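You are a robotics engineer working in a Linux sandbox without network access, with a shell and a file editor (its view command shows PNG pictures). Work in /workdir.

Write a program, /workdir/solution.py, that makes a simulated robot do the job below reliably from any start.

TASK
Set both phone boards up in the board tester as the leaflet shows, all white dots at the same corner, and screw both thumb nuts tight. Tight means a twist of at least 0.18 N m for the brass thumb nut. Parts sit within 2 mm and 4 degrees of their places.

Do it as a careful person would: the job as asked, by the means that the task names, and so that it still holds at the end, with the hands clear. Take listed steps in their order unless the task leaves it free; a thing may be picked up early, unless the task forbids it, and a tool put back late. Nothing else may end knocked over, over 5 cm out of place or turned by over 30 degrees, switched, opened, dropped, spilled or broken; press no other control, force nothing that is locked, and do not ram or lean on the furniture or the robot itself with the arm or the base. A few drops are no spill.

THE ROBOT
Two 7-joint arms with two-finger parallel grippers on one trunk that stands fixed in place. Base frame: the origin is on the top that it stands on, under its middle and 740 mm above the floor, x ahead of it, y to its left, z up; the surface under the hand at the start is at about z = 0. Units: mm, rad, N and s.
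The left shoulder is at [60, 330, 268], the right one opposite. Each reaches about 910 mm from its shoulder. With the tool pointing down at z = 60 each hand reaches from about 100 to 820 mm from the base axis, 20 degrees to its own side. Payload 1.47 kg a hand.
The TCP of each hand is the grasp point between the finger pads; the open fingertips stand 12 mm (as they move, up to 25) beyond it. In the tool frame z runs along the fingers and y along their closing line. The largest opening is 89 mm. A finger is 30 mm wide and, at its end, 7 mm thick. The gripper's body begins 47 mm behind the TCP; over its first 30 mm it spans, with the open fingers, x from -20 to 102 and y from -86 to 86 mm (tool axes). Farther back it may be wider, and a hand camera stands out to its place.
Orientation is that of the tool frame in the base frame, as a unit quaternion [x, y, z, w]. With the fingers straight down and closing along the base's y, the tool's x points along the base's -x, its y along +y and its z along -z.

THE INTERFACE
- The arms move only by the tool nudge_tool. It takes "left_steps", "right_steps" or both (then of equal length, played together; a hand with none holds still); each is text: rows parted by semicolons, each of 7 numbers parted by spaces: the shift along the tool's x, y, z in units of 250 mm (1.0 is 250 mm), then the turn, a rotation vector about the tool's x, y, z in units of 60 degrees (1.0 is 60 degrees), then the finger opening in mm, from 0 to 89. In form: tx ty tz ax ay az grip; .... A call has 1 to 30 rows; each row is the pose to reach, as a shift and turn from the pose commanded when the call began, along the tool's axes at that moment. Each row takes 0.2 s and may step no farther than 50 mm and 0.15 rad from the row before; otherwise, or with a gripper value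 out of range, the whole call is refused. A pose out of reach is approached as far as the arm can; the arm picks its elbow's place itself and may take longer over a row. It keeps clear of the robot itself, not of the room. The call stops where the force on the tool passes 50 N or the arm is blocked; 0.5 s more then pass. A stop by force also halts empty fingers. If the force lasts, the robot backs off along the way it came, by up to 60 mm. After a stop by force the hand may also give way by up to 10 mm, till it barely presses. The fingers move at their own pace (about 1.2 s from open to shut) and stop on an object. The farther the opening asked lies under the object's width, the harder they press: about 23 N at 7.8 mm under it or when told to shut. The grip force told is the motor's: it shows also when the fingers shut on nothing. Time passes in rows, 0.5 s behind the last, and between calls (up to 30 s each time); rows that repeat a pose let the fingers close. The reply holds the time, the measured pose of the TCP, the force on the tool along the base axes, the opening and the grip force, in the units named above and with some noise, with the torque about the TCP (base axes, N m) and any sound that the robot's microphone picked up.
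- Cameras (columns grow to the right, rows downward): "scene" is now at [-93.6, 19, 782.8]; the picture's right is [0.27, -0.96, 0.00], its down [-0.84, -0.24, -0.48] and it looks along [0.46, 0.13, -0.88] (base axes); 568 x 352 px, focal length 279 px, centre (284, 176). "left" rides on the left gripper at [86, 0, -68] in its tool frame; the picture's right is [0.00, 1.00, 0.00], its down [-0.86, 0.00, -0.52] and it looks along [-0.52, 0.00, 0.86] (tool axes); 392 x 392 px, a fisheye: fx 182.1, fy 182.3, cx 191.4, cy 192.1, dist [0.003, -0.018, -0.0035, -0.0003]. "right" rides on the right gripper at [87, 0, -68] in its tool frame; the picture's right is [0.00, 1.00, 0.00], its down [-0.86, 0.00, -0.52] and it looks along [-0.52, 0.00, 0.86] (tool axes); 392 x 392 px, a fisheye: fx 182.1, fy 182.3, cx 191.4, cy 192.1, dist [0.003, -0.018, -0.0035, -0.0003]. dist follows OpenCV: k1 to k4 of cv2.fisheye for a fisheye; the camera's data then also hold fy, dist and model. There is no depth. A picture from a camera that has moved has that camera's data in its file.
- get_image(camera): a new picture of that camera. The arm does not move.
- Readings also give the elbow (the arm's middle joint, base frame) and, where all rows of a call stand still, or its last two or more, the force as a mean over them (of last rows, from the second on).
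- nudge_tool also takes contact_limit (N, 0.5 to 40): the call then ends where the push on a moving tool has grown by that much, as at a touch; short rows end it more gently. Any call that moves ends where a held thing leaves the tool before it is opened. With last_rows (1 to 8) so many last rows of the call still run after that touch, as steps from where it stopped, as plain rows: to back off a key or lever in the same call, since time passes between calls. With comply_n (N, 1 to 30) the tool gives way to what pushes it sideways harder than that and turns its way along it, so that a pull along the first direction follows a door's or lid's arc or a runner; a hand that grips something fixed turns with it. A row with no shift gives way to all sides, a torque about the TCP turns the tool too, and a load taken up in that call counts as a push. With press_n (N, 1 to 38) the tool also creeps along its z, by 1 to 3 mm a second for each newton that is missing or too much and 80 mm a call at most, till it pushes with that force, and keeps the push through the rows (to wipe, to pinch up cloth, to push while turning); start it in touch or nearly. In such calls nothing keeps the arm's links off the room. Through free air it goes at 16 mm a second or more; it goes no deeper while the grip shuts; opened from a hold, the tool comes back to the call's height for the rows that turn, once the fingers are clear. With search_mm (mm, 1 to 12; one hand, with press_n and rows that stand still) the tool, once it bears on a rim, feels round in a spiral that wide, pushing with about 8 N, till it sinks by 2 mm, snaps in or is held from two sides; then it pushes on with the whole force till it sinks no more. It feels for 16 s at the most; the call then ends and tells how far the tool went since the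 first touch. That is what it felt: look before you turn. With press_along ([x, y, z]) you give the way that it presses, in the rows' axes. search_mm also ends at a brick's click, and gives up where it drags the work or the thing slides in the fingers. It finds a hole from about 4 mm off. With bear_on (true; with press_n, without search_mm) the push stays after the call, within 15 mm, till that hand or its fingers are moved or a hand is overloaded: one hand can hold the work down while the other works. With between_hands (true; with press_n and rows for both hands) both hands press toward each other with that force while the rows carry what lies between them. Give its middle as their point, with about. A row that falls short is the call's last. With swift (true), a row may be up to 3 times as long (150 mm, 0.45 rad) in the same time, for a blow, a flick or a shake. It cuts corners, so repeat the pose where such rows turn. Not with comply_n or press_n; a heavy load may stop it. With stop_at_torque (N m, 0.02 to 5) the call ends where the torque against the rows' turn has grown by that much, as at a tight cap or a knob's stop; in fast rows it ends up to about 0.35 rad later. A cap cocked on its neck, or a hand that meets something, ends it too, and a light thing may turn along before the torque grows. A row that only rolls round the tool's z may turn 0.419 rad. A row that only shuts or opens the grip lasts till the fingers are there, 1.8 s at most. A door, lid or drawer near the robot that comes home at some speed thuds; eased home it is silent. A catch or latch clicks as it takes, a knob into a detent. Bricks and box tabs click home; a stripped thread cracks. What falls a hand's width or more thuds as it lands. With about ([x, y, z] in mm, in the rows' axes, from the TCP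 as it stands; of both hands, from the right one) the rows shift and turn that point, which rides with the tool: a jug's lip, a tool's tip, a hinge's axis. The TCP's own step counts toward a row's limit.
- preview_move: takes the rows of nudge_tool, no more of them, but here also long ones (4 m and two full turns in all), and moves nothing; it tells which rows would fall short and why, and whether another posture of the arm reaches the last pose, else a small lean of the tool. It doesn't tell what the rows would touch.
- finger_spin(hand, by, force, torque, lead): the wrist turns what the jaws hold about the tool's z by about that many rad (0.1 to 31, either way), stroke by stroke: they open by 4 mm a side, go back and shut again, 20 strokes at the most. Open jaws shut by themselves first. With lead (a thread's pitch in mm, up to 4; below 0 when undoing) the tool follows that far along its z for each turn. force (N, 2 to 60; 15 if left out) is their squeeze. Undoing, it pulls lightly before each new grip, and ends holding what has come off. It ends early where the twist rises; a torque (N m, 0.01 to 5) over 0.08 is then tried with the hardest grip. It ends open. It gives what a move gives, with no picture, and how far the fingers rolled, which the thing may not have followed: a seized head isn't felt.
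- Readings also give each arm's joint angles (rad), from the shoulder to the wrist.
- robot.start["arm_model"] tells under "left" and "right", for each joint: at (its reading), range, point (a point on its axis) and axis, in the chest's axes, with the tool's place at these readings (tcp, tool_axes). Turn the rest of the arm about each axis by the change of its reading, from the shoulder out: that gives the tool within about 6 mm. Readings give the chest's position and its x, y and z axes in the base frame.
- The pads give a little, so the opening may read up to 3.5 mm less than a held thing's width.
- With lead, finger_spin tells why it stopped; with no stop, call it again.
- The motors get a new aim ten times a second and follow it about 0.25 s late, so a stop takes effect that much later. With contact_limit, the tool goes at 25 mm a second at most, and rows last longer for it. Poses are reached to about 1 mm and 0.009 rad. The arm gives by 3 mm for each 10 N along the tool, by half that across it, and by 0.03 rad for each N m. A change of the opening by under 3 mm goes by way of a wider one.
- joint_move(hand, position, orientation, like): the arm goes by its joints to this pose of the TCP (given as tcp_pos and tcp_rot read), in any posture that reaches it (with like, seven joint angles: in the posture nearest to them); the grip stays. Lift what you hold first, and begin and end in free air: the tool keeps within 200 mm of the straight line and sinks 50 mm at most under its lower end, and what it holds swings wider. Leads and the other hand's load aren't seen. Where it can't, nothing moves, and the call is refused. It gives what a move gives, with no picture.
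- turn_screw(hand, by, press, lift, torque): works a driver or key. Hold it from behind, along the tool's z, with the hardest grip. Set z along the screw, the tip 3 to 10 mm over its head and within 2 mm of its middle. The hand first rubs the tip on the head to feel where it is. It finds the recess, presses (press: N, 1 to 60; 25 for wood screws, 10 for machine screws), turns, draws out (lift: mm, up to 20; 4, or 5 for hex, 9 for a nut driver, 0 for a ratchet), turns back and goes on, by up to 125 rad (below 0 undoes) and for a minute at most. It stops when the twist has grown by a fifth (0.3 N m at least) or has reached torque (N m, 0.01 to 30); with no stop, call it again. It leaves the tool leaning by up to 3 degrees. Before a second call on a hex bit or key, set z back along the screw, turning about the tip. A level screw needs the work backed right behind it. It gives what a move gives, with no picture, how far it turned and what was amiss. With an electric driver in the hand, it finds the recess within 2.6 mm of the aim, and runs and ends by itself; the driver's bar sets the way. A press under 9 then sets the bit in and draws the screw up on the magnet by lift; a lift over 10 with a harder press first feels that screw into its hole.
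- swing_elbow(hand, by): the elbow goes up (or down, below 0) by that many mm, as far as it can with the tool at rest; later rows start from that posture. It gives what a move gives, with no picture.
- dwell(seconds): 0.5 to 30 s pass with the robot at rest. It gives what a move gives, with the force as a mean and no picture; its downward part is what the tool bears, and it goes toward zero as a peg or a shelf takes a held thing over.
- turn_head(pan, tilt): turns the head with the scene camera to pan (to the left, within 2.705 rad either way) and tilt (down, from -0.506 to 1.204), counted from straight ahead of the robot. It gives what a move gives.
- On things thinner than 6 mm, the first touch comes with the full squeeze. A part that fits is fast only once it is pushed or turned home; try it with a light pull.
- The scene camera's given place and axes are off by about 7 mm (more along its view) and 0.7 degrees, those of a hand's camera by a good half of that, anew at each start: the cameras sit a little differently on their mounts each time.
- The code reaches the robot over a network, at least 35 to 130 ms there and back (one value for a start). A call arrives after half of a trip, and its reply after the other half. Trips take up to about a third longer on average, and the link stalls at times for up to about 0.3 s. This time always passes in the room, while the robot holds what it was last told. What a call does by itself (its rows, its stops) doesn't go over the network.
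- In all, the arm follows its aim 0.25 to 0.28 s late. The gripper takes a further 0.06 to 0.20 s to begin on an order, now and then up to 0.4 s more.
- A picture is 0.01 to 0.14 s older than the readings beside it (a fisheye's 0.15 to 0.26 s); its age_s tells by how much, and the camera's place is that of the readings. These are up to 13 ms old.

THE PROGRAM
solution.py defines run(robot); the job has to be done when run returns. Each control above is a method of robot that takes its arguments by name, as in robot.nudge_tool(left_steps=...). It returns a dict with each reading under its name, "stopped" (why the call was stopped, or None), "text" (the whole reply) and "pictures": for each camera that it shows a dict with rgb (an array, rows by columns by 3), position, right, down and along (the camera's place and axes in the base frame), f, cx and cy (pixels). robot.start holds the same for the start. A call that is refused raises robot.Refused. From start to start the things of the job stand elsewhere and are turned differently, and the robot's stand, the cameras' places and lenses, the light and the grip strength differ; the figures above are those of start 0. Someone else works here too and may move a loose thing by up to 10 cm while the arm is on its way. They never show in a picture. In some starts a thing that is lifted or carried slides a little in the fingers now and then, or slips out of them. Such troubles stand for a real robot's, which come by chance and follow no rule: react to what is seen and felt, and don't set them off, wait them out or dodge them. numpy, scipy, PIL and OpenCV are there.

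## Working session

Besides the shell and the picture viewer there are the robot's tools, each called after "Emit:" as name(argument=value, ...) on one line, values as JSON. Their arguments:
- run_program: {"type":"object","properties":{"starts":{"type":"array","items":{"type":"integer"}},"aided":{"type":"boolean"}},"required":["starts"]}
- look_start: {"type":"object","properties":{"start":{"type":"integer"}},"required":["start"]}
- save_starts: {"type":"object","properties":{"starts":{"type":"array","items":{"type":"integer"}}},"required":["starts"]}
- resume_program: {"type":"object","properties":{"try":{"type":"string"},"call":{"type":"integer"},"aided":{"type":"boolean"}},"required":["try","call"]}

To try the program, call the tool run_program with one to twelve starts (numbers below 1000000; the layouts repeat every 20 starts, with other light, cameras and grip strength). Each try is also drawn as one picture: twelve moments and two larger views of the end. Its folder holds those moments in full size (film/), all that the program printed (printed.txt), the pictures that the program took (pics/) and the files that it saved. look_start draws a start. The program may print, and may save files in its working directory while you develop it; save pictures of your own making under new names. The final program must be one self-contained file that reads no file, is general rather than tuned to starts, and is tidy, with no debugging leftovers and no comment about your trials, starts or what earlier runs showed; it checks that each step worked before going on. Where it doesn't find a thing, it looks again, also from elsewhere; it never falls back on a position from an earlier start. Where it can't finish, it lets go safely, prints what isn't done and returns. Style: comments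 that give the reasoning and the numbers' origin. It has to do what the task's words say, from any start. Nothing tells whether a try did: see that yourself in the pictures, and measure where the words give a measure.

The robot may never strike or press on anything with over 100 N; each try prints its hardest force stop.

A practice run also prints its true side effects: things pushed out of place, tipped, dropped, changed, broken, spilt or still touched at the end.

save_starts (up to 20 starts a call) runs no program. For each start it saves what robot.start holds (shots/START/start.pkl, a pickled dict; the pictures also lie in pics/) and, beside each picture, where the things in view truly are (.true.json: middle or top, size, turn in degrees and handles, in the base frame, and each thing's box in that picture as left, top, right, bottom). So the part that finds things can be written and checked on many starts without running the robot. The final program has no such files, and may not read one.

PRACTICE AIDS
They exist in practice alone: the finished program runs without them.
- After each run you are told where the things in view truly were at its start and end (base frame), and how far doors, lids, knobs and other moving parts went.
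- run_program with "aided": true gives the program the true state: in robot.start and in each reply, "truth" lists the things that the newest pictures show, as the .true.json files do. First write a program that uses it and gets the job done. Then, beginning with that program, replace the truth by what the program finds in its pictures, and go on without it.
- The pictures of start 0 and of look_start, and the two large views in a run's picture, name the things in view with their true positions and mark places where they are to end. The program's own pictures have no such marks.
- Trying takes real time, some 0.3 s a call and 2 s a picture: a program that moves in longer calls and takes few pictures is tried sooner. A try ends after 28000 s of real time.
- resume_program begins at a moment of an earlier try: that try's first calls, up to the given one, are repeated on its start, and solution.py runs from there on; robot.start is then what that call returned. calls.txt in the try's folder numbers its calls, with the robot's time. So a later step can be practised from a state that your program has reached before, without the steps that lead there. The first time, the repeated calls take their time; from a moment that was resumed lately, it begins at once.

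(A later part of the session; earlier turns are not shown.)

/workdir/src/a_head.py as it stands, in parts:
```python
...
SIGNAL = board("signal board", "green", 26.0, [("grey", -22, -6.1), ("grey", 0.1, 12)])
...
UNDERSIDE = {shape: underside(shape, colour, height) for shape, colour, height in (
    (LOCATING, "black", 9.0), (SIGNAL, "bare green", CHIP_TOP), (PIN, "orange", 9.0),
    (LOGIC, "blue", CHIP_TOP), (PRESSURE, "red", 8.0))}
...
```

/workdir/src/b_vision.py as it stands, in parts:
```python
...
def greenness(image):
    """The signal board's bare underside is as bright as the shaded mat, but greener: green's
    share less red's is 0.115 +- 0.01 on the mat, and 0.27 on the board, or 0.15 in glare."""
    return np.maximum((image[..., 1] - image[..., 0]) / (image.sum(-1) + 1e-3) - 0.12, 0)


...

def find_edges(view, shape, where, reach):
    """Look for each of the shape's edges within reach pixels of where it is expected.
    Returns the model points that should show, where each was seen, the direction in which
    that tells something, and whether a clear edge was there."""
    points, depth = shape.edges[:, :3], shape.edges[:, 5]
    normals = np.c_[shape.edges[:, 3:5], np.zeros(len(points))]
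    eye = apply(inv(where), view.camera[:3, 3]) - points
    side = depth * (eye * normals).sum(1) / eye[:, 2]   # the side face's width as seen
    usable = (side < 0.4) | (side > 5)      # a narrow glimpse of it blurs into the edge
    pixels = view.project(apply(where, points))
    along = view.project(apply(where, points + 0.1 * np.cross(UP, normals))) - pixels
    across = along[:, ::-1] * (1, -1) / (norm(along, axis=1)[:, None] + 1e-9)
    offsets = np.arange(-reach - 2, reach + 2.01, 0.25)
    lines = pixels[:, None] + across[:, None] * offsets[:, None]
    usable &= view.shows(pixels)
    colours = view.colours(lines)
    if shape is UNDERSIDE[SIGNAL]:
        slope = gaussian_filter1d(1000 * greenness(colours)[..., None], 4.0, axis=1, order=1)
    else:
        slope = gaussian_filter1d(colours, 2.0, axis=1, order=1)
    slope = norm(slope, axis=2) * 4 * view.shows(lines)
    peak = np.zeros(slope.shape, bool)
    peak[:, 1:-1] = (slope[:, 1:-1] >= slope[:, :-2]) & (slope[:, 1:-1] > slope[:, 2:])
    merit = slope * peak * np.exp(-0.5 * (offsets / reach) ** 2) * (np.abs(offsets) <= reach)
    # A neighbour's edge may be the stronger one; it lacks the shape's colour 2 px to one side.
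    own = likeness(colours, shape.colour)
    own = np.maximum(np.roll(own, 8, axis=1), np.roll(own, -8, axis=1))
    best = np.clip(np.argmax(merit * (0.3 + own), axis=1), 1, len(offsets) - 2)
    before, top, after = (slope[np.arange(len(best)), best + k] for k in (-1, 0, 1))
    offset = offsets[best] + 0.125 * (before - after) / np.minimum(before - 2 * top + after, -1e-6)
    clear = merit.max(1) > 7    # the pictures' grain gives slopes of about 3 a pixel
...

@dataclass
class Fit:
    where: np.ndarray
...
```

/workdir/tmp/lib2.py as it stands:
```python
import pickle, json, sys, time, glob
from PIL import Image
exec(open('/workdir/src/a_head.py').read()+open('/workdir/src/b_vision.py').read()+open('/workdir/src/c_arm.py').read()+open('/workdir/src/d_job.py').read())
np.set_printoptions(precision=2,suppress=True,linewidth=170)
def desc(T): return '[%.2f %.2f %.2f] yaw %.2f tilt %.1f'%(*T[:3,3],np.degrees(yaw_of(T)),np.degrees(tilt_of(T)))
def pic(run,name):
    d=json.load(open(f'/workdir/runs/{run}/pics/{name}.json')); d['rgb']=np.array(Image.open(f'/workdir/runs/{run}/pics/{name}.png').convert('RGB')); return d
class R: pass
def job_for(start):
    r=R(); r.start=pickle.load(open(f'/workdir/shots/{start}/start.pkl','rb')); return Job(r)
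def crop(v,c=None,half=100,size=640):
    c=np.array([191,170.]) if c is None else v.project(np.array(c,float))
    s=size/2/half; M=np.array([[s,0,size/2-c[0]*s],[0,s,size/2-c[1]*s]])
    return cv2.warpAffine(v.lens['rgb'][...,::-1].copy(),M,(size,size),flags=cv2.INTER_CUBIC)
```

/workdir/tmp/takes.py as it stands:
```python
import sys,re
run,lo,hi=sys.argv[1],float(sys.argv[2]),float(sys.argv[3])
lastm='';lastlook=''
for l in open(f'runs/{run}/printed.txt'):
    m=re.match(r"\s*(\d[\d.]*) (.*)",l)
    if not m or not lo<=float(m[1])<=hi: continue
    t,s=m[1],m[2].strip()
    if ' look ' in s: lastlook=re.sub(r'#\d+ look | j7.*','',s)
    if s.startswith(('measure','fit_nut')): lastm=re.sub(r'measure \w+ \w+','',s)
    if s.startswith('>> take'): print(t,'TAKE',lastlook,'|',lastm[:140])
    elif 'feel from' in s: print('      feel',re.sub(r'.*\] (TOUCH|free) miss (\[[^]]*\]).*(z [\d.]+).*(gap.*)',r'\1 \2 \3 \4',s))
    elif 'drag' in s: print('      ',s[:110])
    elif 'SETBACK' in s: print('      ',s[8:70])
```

```bash
cd /workdir; python3 tmp/takes.py 042_start207 285 900 | cut -c1-200; cat tmp/mv.py
```

```text
       let go on purpose
297.9 TAKE 27 left [382.7 37.7 101.1] yaw -32.2 lean [4.  0.1] |  [382.27 37.82 20.69] yaw -32.09 tilt 0.0 q 0.88 n 151 TRUE [381.0, 38.0] yaw -32.0 tilt 0 z [20.0, 23.0]
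      feel TOUCH [-0.17  0.48 13.64] z 53.0 gap 35.6
       the fingers met something on the way to the signal board
317.6 TAKE 29 left [384.9 38.6 99.8] yaw -30.6 lean [ 0.2 -0.1] |  [382.41 37.92 20.61] yaw -31.80 tilt 0.0 q 0.83 n 143 TRUE [381.0, 38.0] yaw -32.0 tilt 0 z [20.0, 23.0]
      feel TOUCH [ 0.49  0.08 13.82] z 53.1 gap 36.6
       the fingers met something on the way to the signal board
342.3 TAKE 32 left [382.2 39.7 99.8] yaw 57.7 lean [-0.  -0.2] |  [381.96 38.21 19.68] yaw -32.21 tilt 0.0 q 0.88 n 167 TRUE [381.0, 38.0] yaw -32.0 tilt 0 z [20.0, 23.0]
      feel TOUCH [-0.16 -0.41 11.88] z 43.7 gap 72.3
       the fingers met something on the way to the signal board
363.4 TAKE 34 left [368.4 48.6 99.3] yaw -30.7 lean [-0.3 -0.3] |  [382.40 38.25 20.21] yaw -31.63 tilt 0.0 q 0.81 n 147 TRUE [381.0, 38.0] yaw -32.0 tilt 0 z [20.0, 23.0]
      feel TOUCH [ 0.28 -0.32 14.62] z 53.5 gap 35.9
       the fingers met something on the way to the signal board
383.5 TAKE 36 left [400.8 30.1 99.6] yaw -30.4 lean [-0.2 -0.4] |  [382.54 38.10 21.09] yaw -31.92 tilt 0.0 q 0.85 n 147 TRUE [381.0, 38.0] yaw -32.0 tilt 0 z [20.0, 23.0]
      feel TOUCH [0.06 0.3  4.  ] z 47.8 gap 0.2
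       #410   drag {'stride': 3.0, 'force': 3} went [-16.4 -25.9  -8.6] F [-0.6, 0.0, 0.5] None
       the signal board had to be slid clear
409.3 TAKE 38 left [323.7 44.8 99.8] yaw -20.7 lean [ 0.1 -0.1] |  [374.14 25.16 -1.30] yaw -21.22 tilt 0.0 q 0.92 n 95 TRUE [373.0, 25.0] yaw -21.0 tilt 0 z [0.0, 3.0]
      feel TOUCH [ 0.19 -0.56 26.13] z 44.8 gap 36.3
       the fingers met something on the way to the signal board
434.6 TAKE 41 left [370.9 16.2 101.3] yaw 68.9 lean [ 0.2 29.8] |  [374.03 25.07 1.63] yaw -21.23 tilt 0.0 q 0.94 n 194 TRUE [373.0, 25.0] yaw -21.0 tilt 0 z [0.0, 3.0]
      feel TOUCH [ 0.3  -0.4   6.44] z 23.3 gap 72.4
       the fingers did not close on the signal board
459.1 TAKE 42 left [323.5 45.8 99.3] yaw -21.2 lean [-0.   0.1] |  [372.17 25.55 0.40] yaw -20.95 tilt 0.0 q 0.85 n 88 TRUE [371.0, 26.0] yaw -22.0 tilt 0 z [0.0, 3.0]
      feel TOUCH [-0.67 -0.14 14.19] z 36.9 gap 4.6
       #495   drag {'stride': 3.0, 'force': 3} went [-49.1  -1.2  -9.3] F [0.2, 0.8, 2.6] None
       the signal board had to be slid clear
482.1 TAKE 43 left [323.2 46.1 99.7] yaw -21.5 lean [ 0.1 -0. ] |  [357.40 28.73 -0.14] yaw -22.00 tilt 0.0 q 0.88 n 82 TRUE [356.0, 29.0] yaw -23.0 tilt 0 z [0.0, 3.0]
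      feel TOUCH [-0.93  0.59 25.83] z 44.5 gap 36.1
       the fingers met something on the way to the signal board
497.6 TAKE 44 left [307.9 49.5 100.5] yaw -22.0 lean [-0.2 -0.2] |  [357.59 28.76 1.91] yaw -21.63 tilt 0.0 q 0.92 n 95 TRUE [356.0, 29.0] yaw -23.0 tilt 0 z [0.0, 3.0]
      feel TOUCH [-1.52  0.13 25.53] z 44.2 gap 36.1
       the fingers met something on the way to the signal board
522.5 TAKE 47 left [355.4 22.8 98.7] yaw -111.4 lean [0.6 6.8] |  [356.91 28.40 1.15] yaw -21.97 tilt 0.0 q 0.94 n 177 TRUE [356.0, 29.0] yaw -23.0 tilt 0 z [0.0, 3.0]
      feel TOUCH [ 0.07 -0.15  5.08] z 27.8 gap 3.5
       #564   drag {'stride': 3.0, 'force': 3} went [-93.   38.5  -0.4] F [-1.4, 0.4, 3.1] None
       the signal board had to be slid clear
559.4 TAKE 50 left [296.1 53.1 100.1] yaw -23.0 lean [ 0.3 -0.3] |  [293.82 52.66 1.21] yaw -22.49 tilt 0.0 q 0.88 n 152 TRUE [293.0, 53.0] yaw -23.0 tilt 0 z [0.0, 3.0]
      feel TOUCH [ 0.1  -0.17  5.93] z 24.6 gap 35.7
       the signal board slipped out of the fingers
589.0 TAKE 54 left [272.6 54.7 99.9] yaw 7.9 lean [-0.1 -0.2] | (u) [290.93 55.92 1.65] yaw 7.75 tilt 0.0 q 0.96 n 156 TRUE [290.0, 56.0] yaw 8.0 tilt 180 z [0.0, 3.0]
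      feel TOUCH [ 0.76 -0.58  6.03] z 24.7 gap 36.3
      feel free [ 0.27 -0.28  0.3 ] z 228.5 gap 35.9
       the right arm stopped: stopped in row 10 (right hand): the hel
674.0 TAKE 58 left [352.8 -73.1 99.9] yaw -96.0 lean [12.2 -7.4] | (u) [355.08 -90.33 5.29] yaw -95.69 tilt 19.8 q 0.69 n 109 TRUE [354.0, -92.0] yaw -96.0 tilt 180 z [9.0, 12.0]
      feel TOUCH [-0.27 -0.38 15.04] z 37.8 gap 36.5
       the fingers met something on the way to the signal board
700.9 TAKE 61 left [362.9 -91.2 100.3] yaw 174.6 lean [ 0.5 36. ] | (u) [353.93 -90.37 5.28] yaw -94.27 tilt 15.9 q 0.85 n 85 TRUE [351.0, -90.0] yaw -95.0 tilt 180 z [9.0, 12.0]
      feel TOUCH [ 0.41 -0.55 15.38] z 38.6 gap 72.0
       the fingers met something on the way to the signal board
767.9 TAKE 67 left [352.6 -85.2 99.0] yaw 175.3 lean [12.6 14.7] | (u) [353.78 -90.63 2.41] yaw -94.26 tilt 2.8 q 0.69 n 90 TRUE [351.0, -90.0] yaw -95.0 tilt 180 z [9.0, 12.0]
      feel TOUCH [-0.65 -0.3  11.02] z 36.7 gap 3.2
       #780   drag {'stride': 3.0, 'force': 3} went [ 2.6 30.  -0.2] F [-0.3, 0.3, 2.6] None
       the signal board had to be slid clear
806.4 TAKE 71 left [344.4 -67.3 100.9] yaw -0.3 lean [ 3.7 38.6] | (u) [348.58 -66.62 -1.19] yaw -89.75 tilt 13.1 q 0.91 n 147 TRUE [350.0, -67.0] yaw -89.0 tilt 180 z [9.0, 12.0]
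      feel TOUCH [ 0.85 -4.2  19.98] z 34.7 gap 72.3
       the fingers met something on the way to the signal board
845.7 TAKE 75 left [365.2 -66.2 100.7] yaw -178.8 lean [ 0.5 40.5] | (u) [351.29 -66.80 2.84] yaw -88.68 tilt 9.9 q 0.74 n 99 TRUE [350.0, -67.0] yaw -89.0 tilt 180 z [9.0, 12.0]
      feel TOUCH [ 0.2  -0.4  15.15] z 32.8 gap 71.8
       the fingers met something on the way to the signal board
868.8 TAKE 77 left [349.1 -43.3 99.5] yaw -88.2 lean [ 0.2 -0.2] | (u) [350.88 -65.75 5.15] yaw -88.29 tilt 19.4 q 0.70 n 114 TRUE [350.0, -67.0] yaw -88.0 tilt 180 z [9.0, 12.0]
      feel TOUCH [-0.38 -0.01  8.01] z 36.4 gap 0.0
       #880   drag {'stride': 3.0, 'force': 3} went [ -2.9  99.9 -10.6] F [0.5, 0.6, 1.8] None
       the signal board had to be slid clear
exec(open('/workdir/tmp/lib2.py').read())
run=sys.argv[1]; ims=[]
for n in sys.argv[2:]:
    d=pickle.load(open(f'runs/{run}/v_{int(n):03d}.pkl','rb')); v=View(d['pic'],d['mount'],d['correction'],d['gap']); im=crop(v,None,130,320); cv2.putText(im,n,(4,16),0,0.6,(0,255,255),1); ims.append(im)
while len(ims)%5: ims.append(ims[0]*0)
cv2.imwrite('tmp/o.png',np.vstack([np.hstack(ims[i:i+5]) for i in range(0,len(ims),5)]))
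```

```bash
cd /workdir; awk '$1+0>=885 && $1+0<=1012' runs/042_start207/printed.txt | cut -c1-200 | grep -v "grip\|preview" | head -50; python3 tmp/mv.py 042_start207 54 58 61 71 75 77 78 79 84 85
```

```text
 887.9 #880   drag {'stride': 3.0, 'force': 3} went [ -2.9  99.9 -10.6] F [0.5, 0.6, 1.8] None
 887.9 SETBACK the signal board had to be slid clear
 887.9 >> recover
 895.7 #891 look 78 left [347.7 -7.7 100.0] yaw -88.6 lean [-0.   0.2] j7 -23 elbow z 545 
 895.7    spot signal board ['0.16 [364.59  64.53]', '0.15 [470.59  62.53]']
 895.7    spot signal board ['0.24 [362.59  58.53]', '0.11 [450.59  18.53]']
 895.7    spot signal board ['0.18 [354.59  56.53]']
 895.7    spot signal board ['0.75 [352.59 -15.47]', '0.14 [470.59  62.53]', '0.12 [258.59  60.53]', '0.12 [ 476.59 -147.47]']
 895.7    measure signal board(u) [350.68 -23.60 9.47] yaw -89.00 tilt 0.0 q 0.52 n 42 TRUE [350.0, -16.0] yaw -89.0 tilt 166 z [-2.0, 17.0] 
 895.7    spot signal board ['0.65 [350.59 -17.47]', '0.14 [476.59 -23.47]', '0.13 [ 470.59 -137.47]']
 895.7    measure signal board(u) [351.06 -21.82 27.52] yaw 91.76 tilt 34.9 q 0.69 n 45 TRUE [350.0, -16.0] yaw -89.0 tilt 166 z [-2.0, 17.0] 
 901.0 #898 look 79 left [341.6 34.8 100.6] yaw -82.5 lean [24.9 23.9] j7 -55 elbow z 562 
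 901.0    spot signal board ['0.18 [347.06  68.18]', '0.15 [431.06  20.18]', '0.13 [349.06 -37.82]', '0.12 [379.06 108.18]']
 901.0    spot signal board ['0.20 [349.06  80.18]', '0.19 [455.06 100.18]', '0.16 [449.06  20.18]', '0.13 [351.06 -41.82]']
 901.0    spot signal board ['0.23 [355.06  88.18]', '0.17 [459.06  24.18]', '0.16 [461.06 106.18]', '0.13 [337.06 -37.82]']
 901.0    spot signal board ['0.68 [345.06 -11.82]', '0.16 [463.06 -15.82]', '0.11 [ 465.06 -113.82]', '0.10 [223.06 -67.82]']
 901.0    measure signal board(u) [350.20 -15.01 7.97] yaw 93.40 tilt 0.0 q 0.62 n 50 TRUE [350.0, -16.0] yaw -89.0 tilt 166 z [-2.0, 17.0] 
 901.0    fit_edges signal board(u) [350.00 -14.85 9.00] yaw 93.24 tilt 0.0 q 0.60 n 49 TRUE [350.0, -16.0] yaw -89.0 tilt 166 z [-2.0, 17.0] 
 906.0 #905 look 80 left [347.5 39.5 100.2] yaw -86.7 lean [0.  0.2] j7 -41 elbow z 561 
 906.0    spot signal board ['0.18 [358.    61.15]', '0.14 [468.    31.15]', '0.12 [334.   -38.85]', '0.10 [420.   111.15]']
 906.0    spot signal board ['0.21 [352.    93.15]', '0.19 [466.   109.15]', '0.18 [462.    29.15]', '0.13 [334.   -38.85]']
 906.0    spot signal board ['0.17 [360.    49.15]', '0.15 [368.   101.15]', '0.12 [438.    15.15]']
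 906.0    spot signal board ['0.64 [352.   -20.85]', '0.17 [476.   -18.85]', '0.12 [426.   101.15]', '0.11 [454.   -64.85]']
 906.0    measure signal board(u) [350.74 -13.90 8.70] yaw -89.53 tilt 0.0 q 0.54 n 44 TRUE [350.0, -16.0] yaw -89.0 tilt 166 z [-2.0, 17.0] 
 906.0    spot signal board ['0.77 [350.   -16.85]', '0.14 [470.   -58.85]', '0.13 [466.   111.15]', '0.12 [238.    89.15]']
 906.0    measure signal board(u) [350.74 -13.90 8.54] yaw -89.55 tilt 0.0 q 0.54 n 44 TRUE [350.0, -16.0] yaw -89.0 tilt 166 z [-2.0, 17.0] 
 906.0    spot signal board ['0.51 [350.   -14.85]', '0.18 [466.   -20.85]']
 906.0    measure signal board(u) [350.80 -13.66 9.61] yaw 90.27 tilt 1.8 q 0.49 n 40 TRUE [350.0, -16.0] yaw -89.0 tilt 166 z [-2.0, 17.0] 
 906.0 SETBACK the signal board is not where it was seen
 906.0    spot signal board ['0.25 [610. 560.]', '0.21 [534. 278.]', '0.21 [446.  26.]', '0.20 [378.  52.]']
 906.0    spot signal board ['0.24 [626. 574.]', '0.22 [446.  28.]', '0.20 [380.  52.]', '0.20 [468.  90.]']
 919.5 #914 look 81 left [573.3 598.9 100.4] yaw -45.1 lean [ 0.2 -0.2] j7 -65 elbow z 499 
 919.5    spot signal board ['0.11 [602. 588.]']
 919.5    spot signal board ['0.13 [604. 588.]', '0.11 [486. 588.]']
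 919.5    spot signal board ['0.12 [644. 588.]']
 919.5    spot signal board ['0.11 [616. 434.]']
 919.5    spot signal board ['0.13 [482. 556.]', '0.11 [578. 432.]']
 919.5    spot signal board ['0.10 [632. 432.]']
 919.5 SETBACK the signal board is not where it was seen
 919.5 >> survey -0.8
 928.9 #920 look 82 left [266.4 -93.4 260.5] yaw -119.1 lean [-0.1 20.4] j7 -85 elbow z 556 
 932.8 #925 look 83 left [441.0 -35.5 259.5] yaw -98.8 lean [-0.1 19.9] j7 -68 elbow z 559 
 937.5 #930 look 84 left [415.0 314.7 259.8] yaw -59.5 lean [ 0. 20.] j7 -89 elbow z 536 
 941.5 #935 look 85 left [230.2 174.0 262.2] yaw -101.0 lean [-0.2 19.9] j7 -104 elbow z 437 
 941.5    spot signal board ['0.20 [330. -38.]', '0.20 [360.  58.]', '0.18 [362. 110.]', '0.14 [472.  86.]']
 941.5    spot signal board ['0.82 [352. -12.]', '0.40 [ 646. -368.]', '0.12 [ 456. -334.]']
 941.5    spot signal board ['0.19 [448.  20.]', '0.19 [360.  58.]', '0.18 [472.  86.]', '0.18 [382. 124.]']
 941.5    spot signal board ['0.75 [348. -14.]', '0.35 [ 646. -368.]']
 941.5    spot signal board ['0.27 [644. 558.]', '0.20 [472.  86.]', '0.19 [470.  34.]', '0.17 [362.  56.]']
 941.5    spot signal board ['0.11 [272. 572.]']
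```

View /workdir/tmp/o.png

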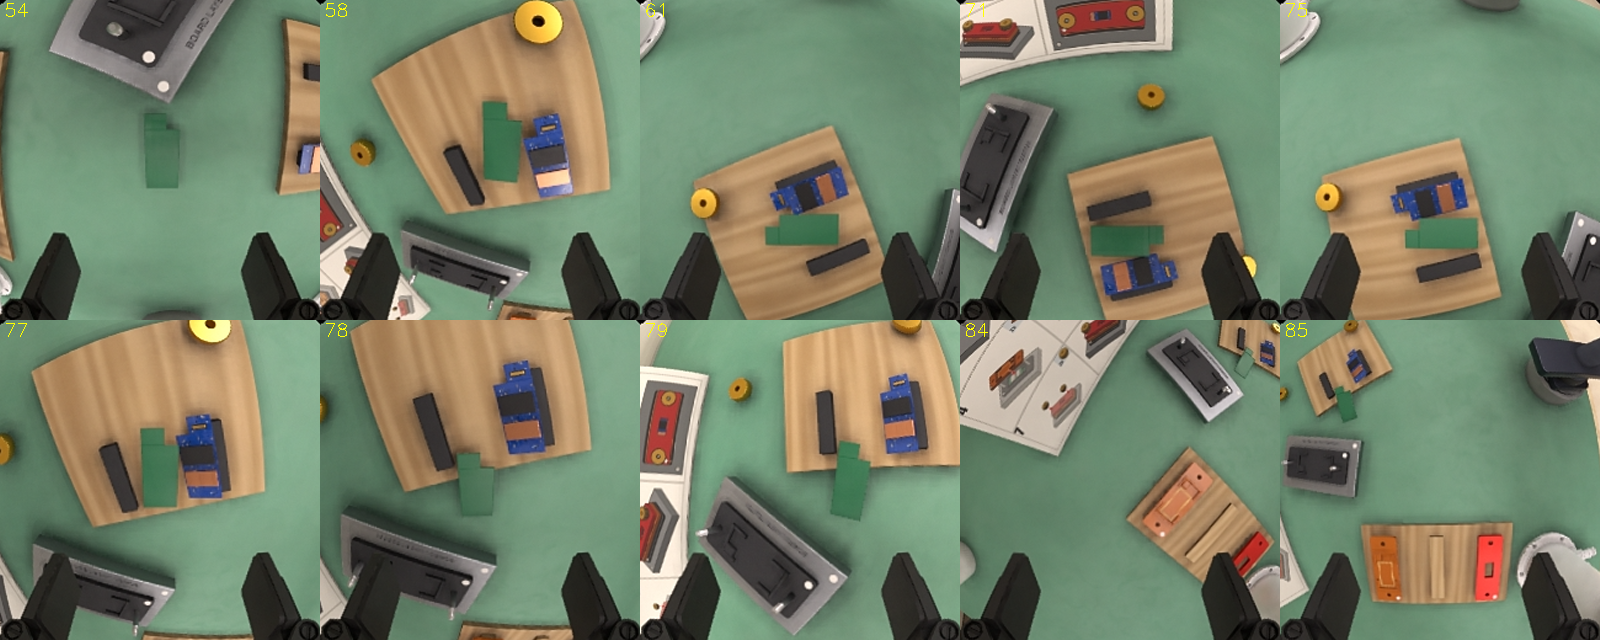

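```bash
cd /workdir; cat tmp/uall.sh; ls tmp/*.py | tr '\n' ' '; echo; cat tmp/lib2.py; cat tmp/ed.py
```

```text
#!/bin/sh
cd /workdir; python3 tmp/uall.py 0 $1 > tmp/o0.txt & python3 tmp/uall.py 1 $1 > tmp/o1.txt; wait; cat tmp/o0.txt tmp/o1.txt | sort
tmp/a_head_021.py tmp/a_head_022.py tmp/a_head_025.py tmp/b_vision_017.py tmp/b_vision_018.py tmp/b_vision_021.py tmp/b_vision_022.py tmp/c_arm_018.py tmp/c_arm_021.py tmp/c_arm_022.py tmp/c_arm_025.py tmp/c_arm_031.py tmp/col.py tmp/d_job_016.py tmp/d_job_017.py tmp/d_job_018.py tmp/d_job_021.py tmp/d_job_022.py tmp/d_job_025.py tmp/d_job_031.py tmp/d_job_old.py tmp/dbg204.py tmp/dev_022.py tmp/e1.py tmp/e2.py tmp/e3.py tmp/e30.py tmp/e31.py tmp/e32.py tmp/e33.py tmp/e34.py tmp/e35.py tmp/e4.py tmp/e40.py tmp/e5.py tmp/e6.py tmp/e7.py tmp/e8.py tmp/ed.py tmp/final_a.py tmp/fit0.py tmp/fix1.py tmp/fix2.py tmp/fix3.py tmp/fix4.py tmp/held.py tmp/kin.py tmp/lean1.py tmp/lean2.py tmp/lean3.py tmp/lean_data.py tmp/lean_eval.py tmp/lib.py tmp/lib2.py tmp/mat_hue.py tmp/mont.py tmp/moved.py tmp/moved2.py tmp/mv.py tmp/o1.py tmp/p1.py tmp/p2.py tmp/p22.py tmp/p23.py tmp/p24.py tmp/show204.py tmp/sv.py tmp/t1.py tmp/t10.py tmp/t102.py tmp/t102b.py tmp/t11.py tmp/t12.py tmp/t13.py tmp/t14.py tmp/t15.py tmp/t16.py tmp/t17.py tmp/t18.py tmp/t19.py tmp/t2.py tmp/t20.py tmp/t21.py tmp/t22.py tmp/t23.py tmp/t24.py tmp/t25.py tmp/t26.py tmp/t27.py tmp/t3.py tmp/t30.py tmp/t31.py tmp/t32.py tmp/t33.py tmp/t34.py tmp/t35.py tmp/t36.py tmp/t37.py tmp/t38.py tmp/t39.py tmp/t4.py tmp/t40.py tmp/t41.py tmp/t42.py tmp/t43.py tmp/t44.py tmp/t5.py tmp/t50.py tmp/t51.py tmp/t52.py tmp/t6.py tmp/t7.py tmp/t8.py tmp/t9.py tmp/t_bite.py tmp/takes.py tmp/track.py tmp/u204.py tmp/uall.py tmp/var1.py tmp/view.py tmp/x1.py 
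import pickle, json, sys, time, glob
from PIL import Image
exec(open('/workdir/src/a_head.py').read()+open('/workdir/src/b_vision.py').read()+open('/workdir/src/c_arm.py').read()+open('/workdir/src/d_job.py').read())
np.set_printoptions(precision=2,suppress=True,linewidth=170)
def desc(T): return '[%.2f %.2f %.2f] yaw %.2f tilt %.1f'%(*T[:3,3],np.degrees(yaw_of(T)),np.degrees(tilt_of(T)))
def pic(run,name):
    d=json.load(open(f'/workdir/runs/{run}/pics/{name}.json')); d['rgb']=np.array(Image.open(f'/workdir/runs/{run}/pics/{name}.png').convert('RGB')); return d
class R: pass
def job_for(start):
    r=R(); r.start=pickle.load(open(f'/workdir/shots/{start}/start.pkl','rb')); return Job(r)
def crop(v,c=None,half=100,size=640):
    c=np.array([191,170.]) if c is None else v.project(np.array(c,float))
    s=size/2/half; M=np.array([[s,0,size/2-c[0]*s],[0,s,size/2-c[1]*s]])
    return cv2.warpAffine(v.lens['rgb'][...,::-1].copy(),M,(size,size),flags=cv2.INTER_CUBIC)
def edit(path, pairs):
    s=open(path).read()
    for a,b in pairs:
        assert s.count(a)==1,(path,s.count(a),a)
        s=s.replace(a,b)
    open(path,'w').write(s)
def between(path,a,b):
    s=open(path).read(); i=s.index(a); return s[i:s.index(b,i)]
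```

```bash
cd /workdir; cat tmp/uall.py; echo ------; cat tmp/lean_eval.py; echo -----; cat tmp/lean_data.py
```

```text
exec(open('/workdir/tmp/lib2.py').read())
if len(sys.argv)>2: exec(open(sys.argv[2]).read())
job=Job.__new__(Job); job.started=set(); job.allowed=lambda p: np.ones(p.shape[:-1],bool); job.last_seen={}
ok=bad=none=0; t0=time.time()
files=sorted(glob.glob('runs/040_start204/v_*.pkl')+glob.glob('runs/017_start15/v_*.pkl')+glob.glob('runs/018_start3/v_*.pkl'))
for f in files[int(sys.argv[1])::2]:
    d=pickle.load(open(f,'rb'))
    if 'mount' not in d or d['gap']<80 or np.allclose(d['correction'],np.eye(4)): continue
    ts=[t for t in d['truth'] if t['name']=='signal board' and t['tilt']>90]
    if not ts: continue
    t=ts[0]; cam=np.array(d['pic']['position'])
    if norm(cam[:2]-t['centre'][:2])>75 or cam[2]>215: continue
    v=View(d['pic'],d['mount'],d['correction'],d['gap'])
    shape=SIGNAL
    near=level((*t['centre'][:2],t['foot_top_z'][0]),0)
    try: face,where=job.examine_part(v,shape,near)
    except Setback: face=None
    if face is None: none+=1; print(f[5:8],f[-7:-4],'NONE',t['centre'],t['yaw'],t['tilt'],t['foot_top_z']); continue
    mid=apply(where,(0,0,face.top/2)); tilt=np.degrees(tilt_of(where)); tilt=tilt if face is shape else 180-tilt
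    e=norm(mid[:2]-t['centre'][:2]); ez=mid[2]-np.mean(t['foot_top_z'])
    good=e<5 and abs(tilt-t['tilt'])<13 and abs(ez)<5
    ok+=good; bad+=not good
    print(f[5:8],f[-7:-4],'ok  ' if good else 'BAD ',t['centre'],t['yaw'],t['tilt'],t['foot_top_z'],'got tilt %.0f e %.1f ez %.1f'%(tilt,e,ez))
print('sum ok',ok,'bad',bad,'none',none,'%.0f s'%(time.time()-t0))
------
exec(open('/workdir/tmp/lib2.py').read())
if len(sys.argv)>1: exec(open(sys.argv[1]).read())
cases=[(f,t) for f,t in pickle.load(open('tmp/lean_cases.pkl','rb')) if not ('039_start201' in f and t['tilt']==5) and not ('025_start40' in f and f[-6:-4]>'24')]
job=Job.__new__(Job); job.started=set(); job.allowed=lambda p: np.ones(p.shape[:-1],bool); job.last_seen={}
ok=bad=none=0; t0=time.time()
for f,t in cases:
    d=pickle.load(open(f,'rb')); v=View(d['pic'],d['mount'],d['correction'],d['gap'])
    shape=[s for s in STACK if s.name==t['name']][0]
    near=level((*t['centre'][:2],t['foot_top_z'][0]),0)
    try: face,where=job.examine_part(v,shape,near)
    except Setback: face=None
    if face is None: none+=1; print('NONE',f,t['name'],t['tilt']); continue
    mid=apply(where,(0,0,face.top/2)); tilt=np.degrees(tilt_of(where)); tilt=tilt if face is shape else 180-tilt
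    e=norm(mid[:2]-t['centre'][:2]); ez=mid[2]-np.mean(t['foot_top_z'])
    good=e<5 and abs(tilt-t['tilt'])<9 and abs(ez)<8
    ok+=good; bad+=not good
    if not good: print('BAD ',f,t['name'],t['tilt'],'got tilt %.0f e %.1f ez %.1f'%(tilt,e,ez))
print('ok',ok,'bad',bad,'none',none,'%.0f s'%(time.time()-t0))
-----
exec(open('/workdir/tmp/lib2.py').read())
import collections
cases=[]; count=collections.Counter()
for f in sorted(glob.glob('runs/*/v_*.pkl')):
    try: d=pickle.load(open(f,'rb'))
    except Exception: continue
    if not isinstance(d,dict) or 'truth' not in d or not d['truth'] or 'mount' not in d or np.allclose(d['correction'],np.eye(4)) or d['gap']<80: continue
    cam=np.array(d['pic']['position'])
    for t in d['truth']:
        sh=[s for s in STACK if s.name==t['name']]
        if not sh or 'tilt' not in t: continue
        tilt=t['tilt']
        if 4<tilt<176 and norm(cam[:2]-t['centre'][:2])<75 and cam[2]<215:
            key=(f.split('/')[1],t['name'],tuple(np.round(np.array(t['centre'][:2])/6)))
            count[key]+=1
            if count[key]<=5: cases.append((f,t))
print(len(cases),len(count))
for k,v in count.items(): print(k[:2],v,[ (t['tilt'],t['foot_top_z']) for f,t in cases if k[0] in f and t['name']==k[1]][0])
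pickle.dump(cases,open('tmp/lean_cases.pkl','wb'))
```

```bash
cd /workdir; sed -i "s#glob.glob('runs/018_start3/v_\*.pkl'))#glob.glob('runs/018_start3/v_*.pkl')+glob.glob('runs/04[12]_start20[578]/v_*.pkl'))#" tmp/uall.py; grep -n files= tmp/uall.py
cat > tmp/varB.py <<'EOF'
import inspect as _i
_src=open('/workdir/src/b_vision.py').read()
_a=_src.index('def find_edges'); _b=_src.index('@dataclass\nclass Fit')
_s=_src[_a:_b].replace('''    if shape is UNDERSIDE[SIGNAL]:
        slope = gaussian_filter1d(1000 * greenness(colours)[..., None], 4.0, axis=1, order=1)
    else:
        slope = gaussian_filter1d(colours, 2.0, axis=1, order=1)
''','''    slope = gaussian_filter1d(colours, 2.0, axis=1, order=1)
    if shape is UNDERSIDE[SIGNAL]:
        slope = np.dstack([slope, gaussian_filter1d(GW * greenness(colours), 4.0, axis=1, order=1)])
''')
exec(_s)
GW=1000
EOF
sed 's/^GW=1000/GW=600/' tmp/varB.py > tmp/varC.py
tmp/uall.sh > tmp/uA.txt; grep sum tmp/uA.txt; tmp/uall.sh tmp/varB.py > tmp/uB.txt; grep sum tmp/uB.txt;  tmp/uall.sh tmp/varC.py > tmp/uC.txt; grep sum tmp/uC.txt
```

```text
5:files=sorted(glob.glob('runs/040_start204/v_*.pkl')+glob.glob('runs/017_start15/v_*.pkl')+glob.glob('runs/018_start3/v_*.pkl')+glob.glob('runs/04[12]_start20[578]/v_*.pkl'))
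sum ok 21 bad 17 none 11 69 s
sum ok 27 bad 17 none 13 90 s
sum ok 24 bad 20 none 5 67 s
sum ok 37 bad 16 none 4 87 s
sum ok 32 bad 12 none 5 72 s
sum ok 42 bad 10 none 5 89 s
```

```bash
cd /workdir; for w in 450 300; do sed "s/^GW=1000/GW=$w/" tmp/varB.py > tmp/varD.py; tmp/uall.sh tmp/varD.py > tmp/uD$w.txt; echo $w; grep sum tmp/uD$w.txt; done; grep -v " ok " tmp/uC.txt | cut -c1-120
```

```text
450
sum ok 35 bad 9 none 5 72 s
sum ok 46 bad 6 none 5 90 s
300
sum ok 35 bad 9 none 5 67 s
sum ok 41 bad 12 none 4 85 s
040 042 BAD  [372.0, 251.0, 22.0] -25.0 168 [16.0, 28.0] got tilt 166 e 8.6 ez 0.8
040 059 NONE [372.0, 251.0, 22.0] -25.0 168 [16.0, 28.0]
040 064 BAD  [372.0, 251.0, 22.0] -25.0 168 [16.0, 28.0] got tilt 180 e 3.0 ez -6.4
040 067 BAD  [372.0, 251.0, 22.0] -25.0 168 [16.0, 28.0] got tilt 180 e 9.9 ez -3.6
040 072 BAD  [372.0, 251.0, 22.0] -25.0 168 [16.0, 28.0] got tilt 163 e 2.3 ez 5.9
040 081 NONE [374.0, 250.0, 22.0] -25.0 168 [16.0, 28.0]
040 087 BAD  [393.0, 267.0, 2.0] -8.0 180 [0.0, 3.0] got tilt 161 e 1.9 ez 5.6
040 097 NONE [394.0, 266.0, 2.0] -8.0 180 [0.0, 3.0]
040 102 NONE [394.0, 266.0, 2.0] -8.0 180 [0.0, 3.0]
040 105 BAD  [397.0, 265.0, 2.0] -9.0 180 [0.0, 3.0] got tilt 144 e 4.3 ez 16.3
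040 106 NONE [397.0, 265.0, 2.0] -9.0 180 [0.0, 3.0]
040 110 BAD  [397.0, 265.0, 2.0] -9.0 180 [0.0, 3.0] got tilt 171 e 0.8 ez 8.7
040 111 NONE [397.0, 265.0, 2.0] -9.0 180 [0.0, 3.0]
040 112 BAD  [397.0, 265.0, 2.0] -9.0 180 [0.0, 3.0] got tilt 157 e 1.3 ez 12.4
040 113 BAD  [397.0, 265.0, 2.0] -9.0 180 [0.0, 3.0] got tilt 155 e 2.1 ez 16.8
040 114 BAD  [397.0, 265.0, 2.0] -9.0 180 [0.0, 3.0] got tilt 163 e 4.2 ez 15.0
040 115 NONE [397.0, 260.0, 2.0] -7.0 180 [0.0, 3.0]
040 117 BAD  [397.0, 260.0, 2.0] -7.0 180 [0.0, 3.0] got tilt 169 e 15.9 ez 45.2
040 118 BAD  [397.0, 260.0, 2.0] -7.0 180 [0.0, 3.0] got tilt 162 e 1.8 ez 3.9
040 125 BAD  [397.0, 260.0, 2.0] -7.0 180 [0.0, 3.0] got tilt 155 e 13.7 ez 47.0
040 130 NONE [397.0, 260.0, 2.0] -7.0 180 [0.0, 3.0]
040 132 NONE [397.0, 260.0, 2.0] -7.0 180 [0.0, 3.0]
040 133 BAD  [397.0, 260.0, 2.0] -7.0 180 [0.0, 3.0] got tilt 166 e 0.9 ez 2.2
040 134 NONE [397.0, 260.0, 2.0] -7.0 180 [0.0, 3.0]
040 141 BAD  [397.0, 260.0, 2.0] -7.0 180 [0.0, 3.0] got tilt 166 e 1.4 ez 7.4
040 147 BAD  [397.0, 260.0, 2.0] -7.0 180 [0.0, 3.0] got tilt 163 e 2.1 ez 4.1
040 148 BAD  [397.0, 260.0, 2.0] -7.0 180 [0.0, 3.0] got tilt 147 e 4.9 ez 20.5
042 065 BAD  [351.0, -90.0, 11.0] -95.0 180 [9.0, 12.0] got tilt 166 e 0.6 ez 0.9
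042 068 BAD  [350.0, -67.0, 11.0] -89.0 180 [9.0, 12.0] got tilt 154 e 1.2 ez 19.2
042 080 BAD  [350.0, -16.0, 8.0] -89.0 166 [-2.0, 17.0] got tilt 180 e 2.7 ez -0.0
042 097 BAD  [350.0, -16.0, 8.0] -89.0 166 [-2.0, 17.0] got tilt 180 e 3.2 ez -0.3
042 106 BAD  [350.0, -16.0, 8.0] -89.0 166 [-2.0, 17.0] got tilt 180 e 3.1 ez 0.4
```

```bash
cd /workdir; python3 tmp/takes.py 042_start208 178 660 | cut -c1-200; awk '$1+0>=178 && $1+0<=660' runs/042_start208/printed.txt | grep -B1 "did not close" | grep grip;  python3 tmp/mv.py 042_start208 $(python3 tmp/takes.py 042_start208 178 660 | awk '$2=="TAKE"{print $3}' | head -15)
```

```text
       let go on purpose
187.8 TAKE 18 left [318.9 35.1 99.0] yaw -55.9 lean [-7.  12.2] |  [318.41 27.22 9.22] yaw -53.42 tilt 15.7 q 0.74 n 102 TRUE [318.0, 27.0] yaw -55.0 tilt 14 z [0.0, 19.0]
      feel TOUCH [ 0.61 -0.65  8.73] z 35.9 gap 35.9
       the fingers met something on the way to the signal board
211.2 TAKE 21 left [314.2 30.4 101.0] yaw 36.8 lean [-14.2   4.8] |  [318.12 27.51 7.84] yaw -54.80 tilt 11.6 q 0.79 n 163 TRUE [318.0, 27.0] yaw -55.0 tilt 14 z [0.0, 19.0]
      feel TOUCH [ 0.68 -0.31 18.07] z 41.4 gap 72.4
       the fingers met something on the way to the signal board
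230.5 TAKE 23 left [332.5 20.7 98.0] yaw -55.6 lean [-10.8  13.3] |  [317.96 27.29 7.89] yaw -53.26 tilt 16.7 q 0.81 n 131 TRUE [318.0, 27.0] yaw -55.0 tilt 14 z [0.0, 19.0]
      feel TOUCH [0.41 0.24 6.64] z 38.4 gap 4.0
       #282   drag {'stride': 3.0, 'force': 3} went [ 98.8 -15.3 -13.7] F [-2.2, 1.5, 4.4] None
       the signal board had to be slid clear
276.0 TAKE 28 left [361.6 24.3 102.6] yaw -138.3 lean [0.2 0.5] |  [361.04 24.67 4.57] yaw -48.80 tilt 23.7 q 0.91 n 172 TRUE [361.0, 24.0] yaw -49.0 tilt 24 z [0.0, 13.0]
      feel TOUCH [ 0.13  1.06 26.04] z 41.5 gap 71.8
       the fingers met something on the way to the signal board
311.2 TAKE 33 left [355.9 24.1 100.4] yaw 43.6 lean [-5.8 -7.6] |  [360.45 24.36 4.64] yaw -46.77 tilt 21.8 q 0.78 n 160 TRUE [361.0, 24.0] yaw -49.0 tilt 24 z [0.0, 13.0]
      feel TOUCH [ 0.93  0.28 18.23] z 41.8 gap 72.2
       the fingers met something on the way to the signal board
346.1 TAKE 38 left [351.9 18.4 100.2] yaw 42.1 lean [ 0.1 30. ] |  [361.16 24.91 6.82] yaw -48.17 tilt 0.0 q 0.79 n 163 TRUE [361.0, 24.0] yaw -49.0 tilt 24 z [0.0, 13.0]
      feel TOUCH [ 0.77 -0.16  6.06] z 35.6 gap 4.4
       #413   drag {'stride': 3.0, 'force': 3} went [ 26.  -12.4  -6.4] F [-0.7, -0.4, 0.1] None
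       the signal board had to be slid clear
375.8 TAKE 41 left [358.9 19.6 100.8] yaw 36.9 lean [ 0.4 -6.3] |  [363.18 23.26 3.80] yaw -53.52 tilt 24.6 q 0.83 n 170 TRUE [365.0, 23.0] yaw -54.0 tilt 22 z [0.0, 13.0]
      feel TOUCH [ 0.28 -0.33  7.46] z 30.5 gap 71.6
       the fingers did not close on the signal board
410.3 TAKE 45 left [370.8 28.4 100.2] yaw -53.3 lean [-19.4   0.9] |  [364.25 23.42 5.68] yaw -53.31 tilt 20.9 q 0.91 n 147 TRUE [365.0, 23.0] yaw -54.0 tilt 22 z [0.0, 13.0]
      feel TOUCH [0.82 0.58 8.51] z 31.6 gap 36.0
       the fingers did not close on the signal board
436.9 TAKE 48 left [369.2 28.9 98.6] yaw 39.5 lean [-1.4  2.6] |  [364.69 23.67 4.13] yaw -50.75 tilt 17.7 q 0.81 n 167 TRUE [365.0, 23.0] yaw -51.0 tilt 21 z [0.0, 12.0]
      feel TOUCH [ 0.53 -0.09  8.09] z 34.7 gap 4.0
       #518   drag {'stride': 3.0, 'force': 3} went [ 48.5  14.8 -10. ] F [-2.2, 1.0, 3.1] None
       the signal board had to be slid clear
474.5 TAKE 52 left [369.5 30.0 99.5] yaw -51.1 lean [-18.9   2.3] |  [365.40 23.76 5.66] yaw -50.76 tilt 19.7 q 0.88 n 143 TRUE [365.0, 23.0] yaw -51.0 tilt 21 z [0.0, 12.0]
      feel TOUCH [0.55 0.29 8.2 ] z 31.4 gap 35.6
       the fingers did not close on the signal board
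499.5 TAKE 55 left [356.6 18.1 99.3] yaw 41.2 lean [0.3 0.2] |  [363.88 23.48 4.34] yaw -48.92 tilt 20.3 q 0.84 n 174 TRUE [365.0, 23.0] yaw -50.0 tilt 21 z [0.0, 12.0]
      feel TOUCH [0.17 0.06 7.62] z 30.8 gap 71.7
       the fingers did not close on the signal board
527.9 TAKE 58 left [369.0 29.3 100.9] yaw 40.4 lean [1.1 1.3] |  [364.08 23.34 4.01] yaw -48.62 tilt 19.3 q 0.78 n 161 TRUE [365.0, 23.0] yaw -50.0 tilt 21 z [0.0, 12.0]
      feel TOUCH [-0.12  0.25  8.43] z 34.9 gap 4.7
       #622   drag {'stride': 3.0, 'force': 3} went [ 45.3  15.6 -10.1] F [0.2, 0.6, 0.3] None
       the signal board had to be slid clear
564.6 TAKE 62 left [369.6 28.8 98.9] yaw -49.3 lean [-19.8   1.4] |  [364.94 23.14 5.34] yaw -49.04 tilt 19.5 q 0.82 n 133 TRUE [365.0, 23.0] yaw -49.0 tilt 21 z [0.0, 12.0]
      feel TOUCH [-0.44 -0.77  8.3 ] z 31.2 gap 35.7
       the fingers did not close on the signal board
586.5 TAKE 64 left [330.1 67.4 100.0] yaw -45.5 lean [0.1 0.2] |  [368.35 25.68 -0.17] yaw -44.99 tilt 0.0 q 0.92 n 95 TRUE [368.0, 25.0] yaw -45.0 tilt 0 z [0.0, 3.0]
      feel TOUCH [-0.36 -0.16 14.93] z 33.6 gap 35.6
       the fingers met something on the way to the signal board
614.3 TAKE 65 left [328.1 66.1 99.1] yaw -45.2 lean [-0.3  0. ] |  [368.42 25.77 -0.06] yaw -44.47 tilt 0.0 q 0.95 n 98 TRUE [368.0, 25.0] yaw -45.0 tilt 0 z [0.0, 3.0]
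      feel TOUCH [-0.55  0.06  4.69] z 27.4 gap 0.0
       #720   drag {'stride': 3.0, 'force': 3} went [30.6  0.2  0.4] F [0.3, -0.3, 0.6] None
       the signal board had to be slid clear
635.3 TAKE 66 left [328.5 68.3 100.1] yaw -44.3 lean [-0.1  0.1] |  [391.48 24.08 -0.86] yaw -43.84 tilt 0.0 q 1.00 n 103 TRUE [391.0, 23.0] yaw -44.0 tilt 0 z [0.0, 3.0]
      feel TOUCH [-0.48 -0.87  6.03] z 24.7 gap 35.8
 388.2   grip 54.0 gap 54.1 force 0.1 F [0.3, 0.3, 0.2] z 32.6
 421.9   grip 18.0 gap 18.0 force 0.1 F [-0.3, -0.2, 1.5] z 32.1
 485.3   grip 18.0 gap 17.4 force 0.1 F [0.9, 0.6, 0.8] z 32.1
 511.8   grip 54.0 gap 53.5 force 0.0 F [0.0, 0.2, 0.1] z 32.6
 576.5   grip 18.0 gap 17.8 force 0.0 F [1.3, -0.5, 1.6] z 31.7
```

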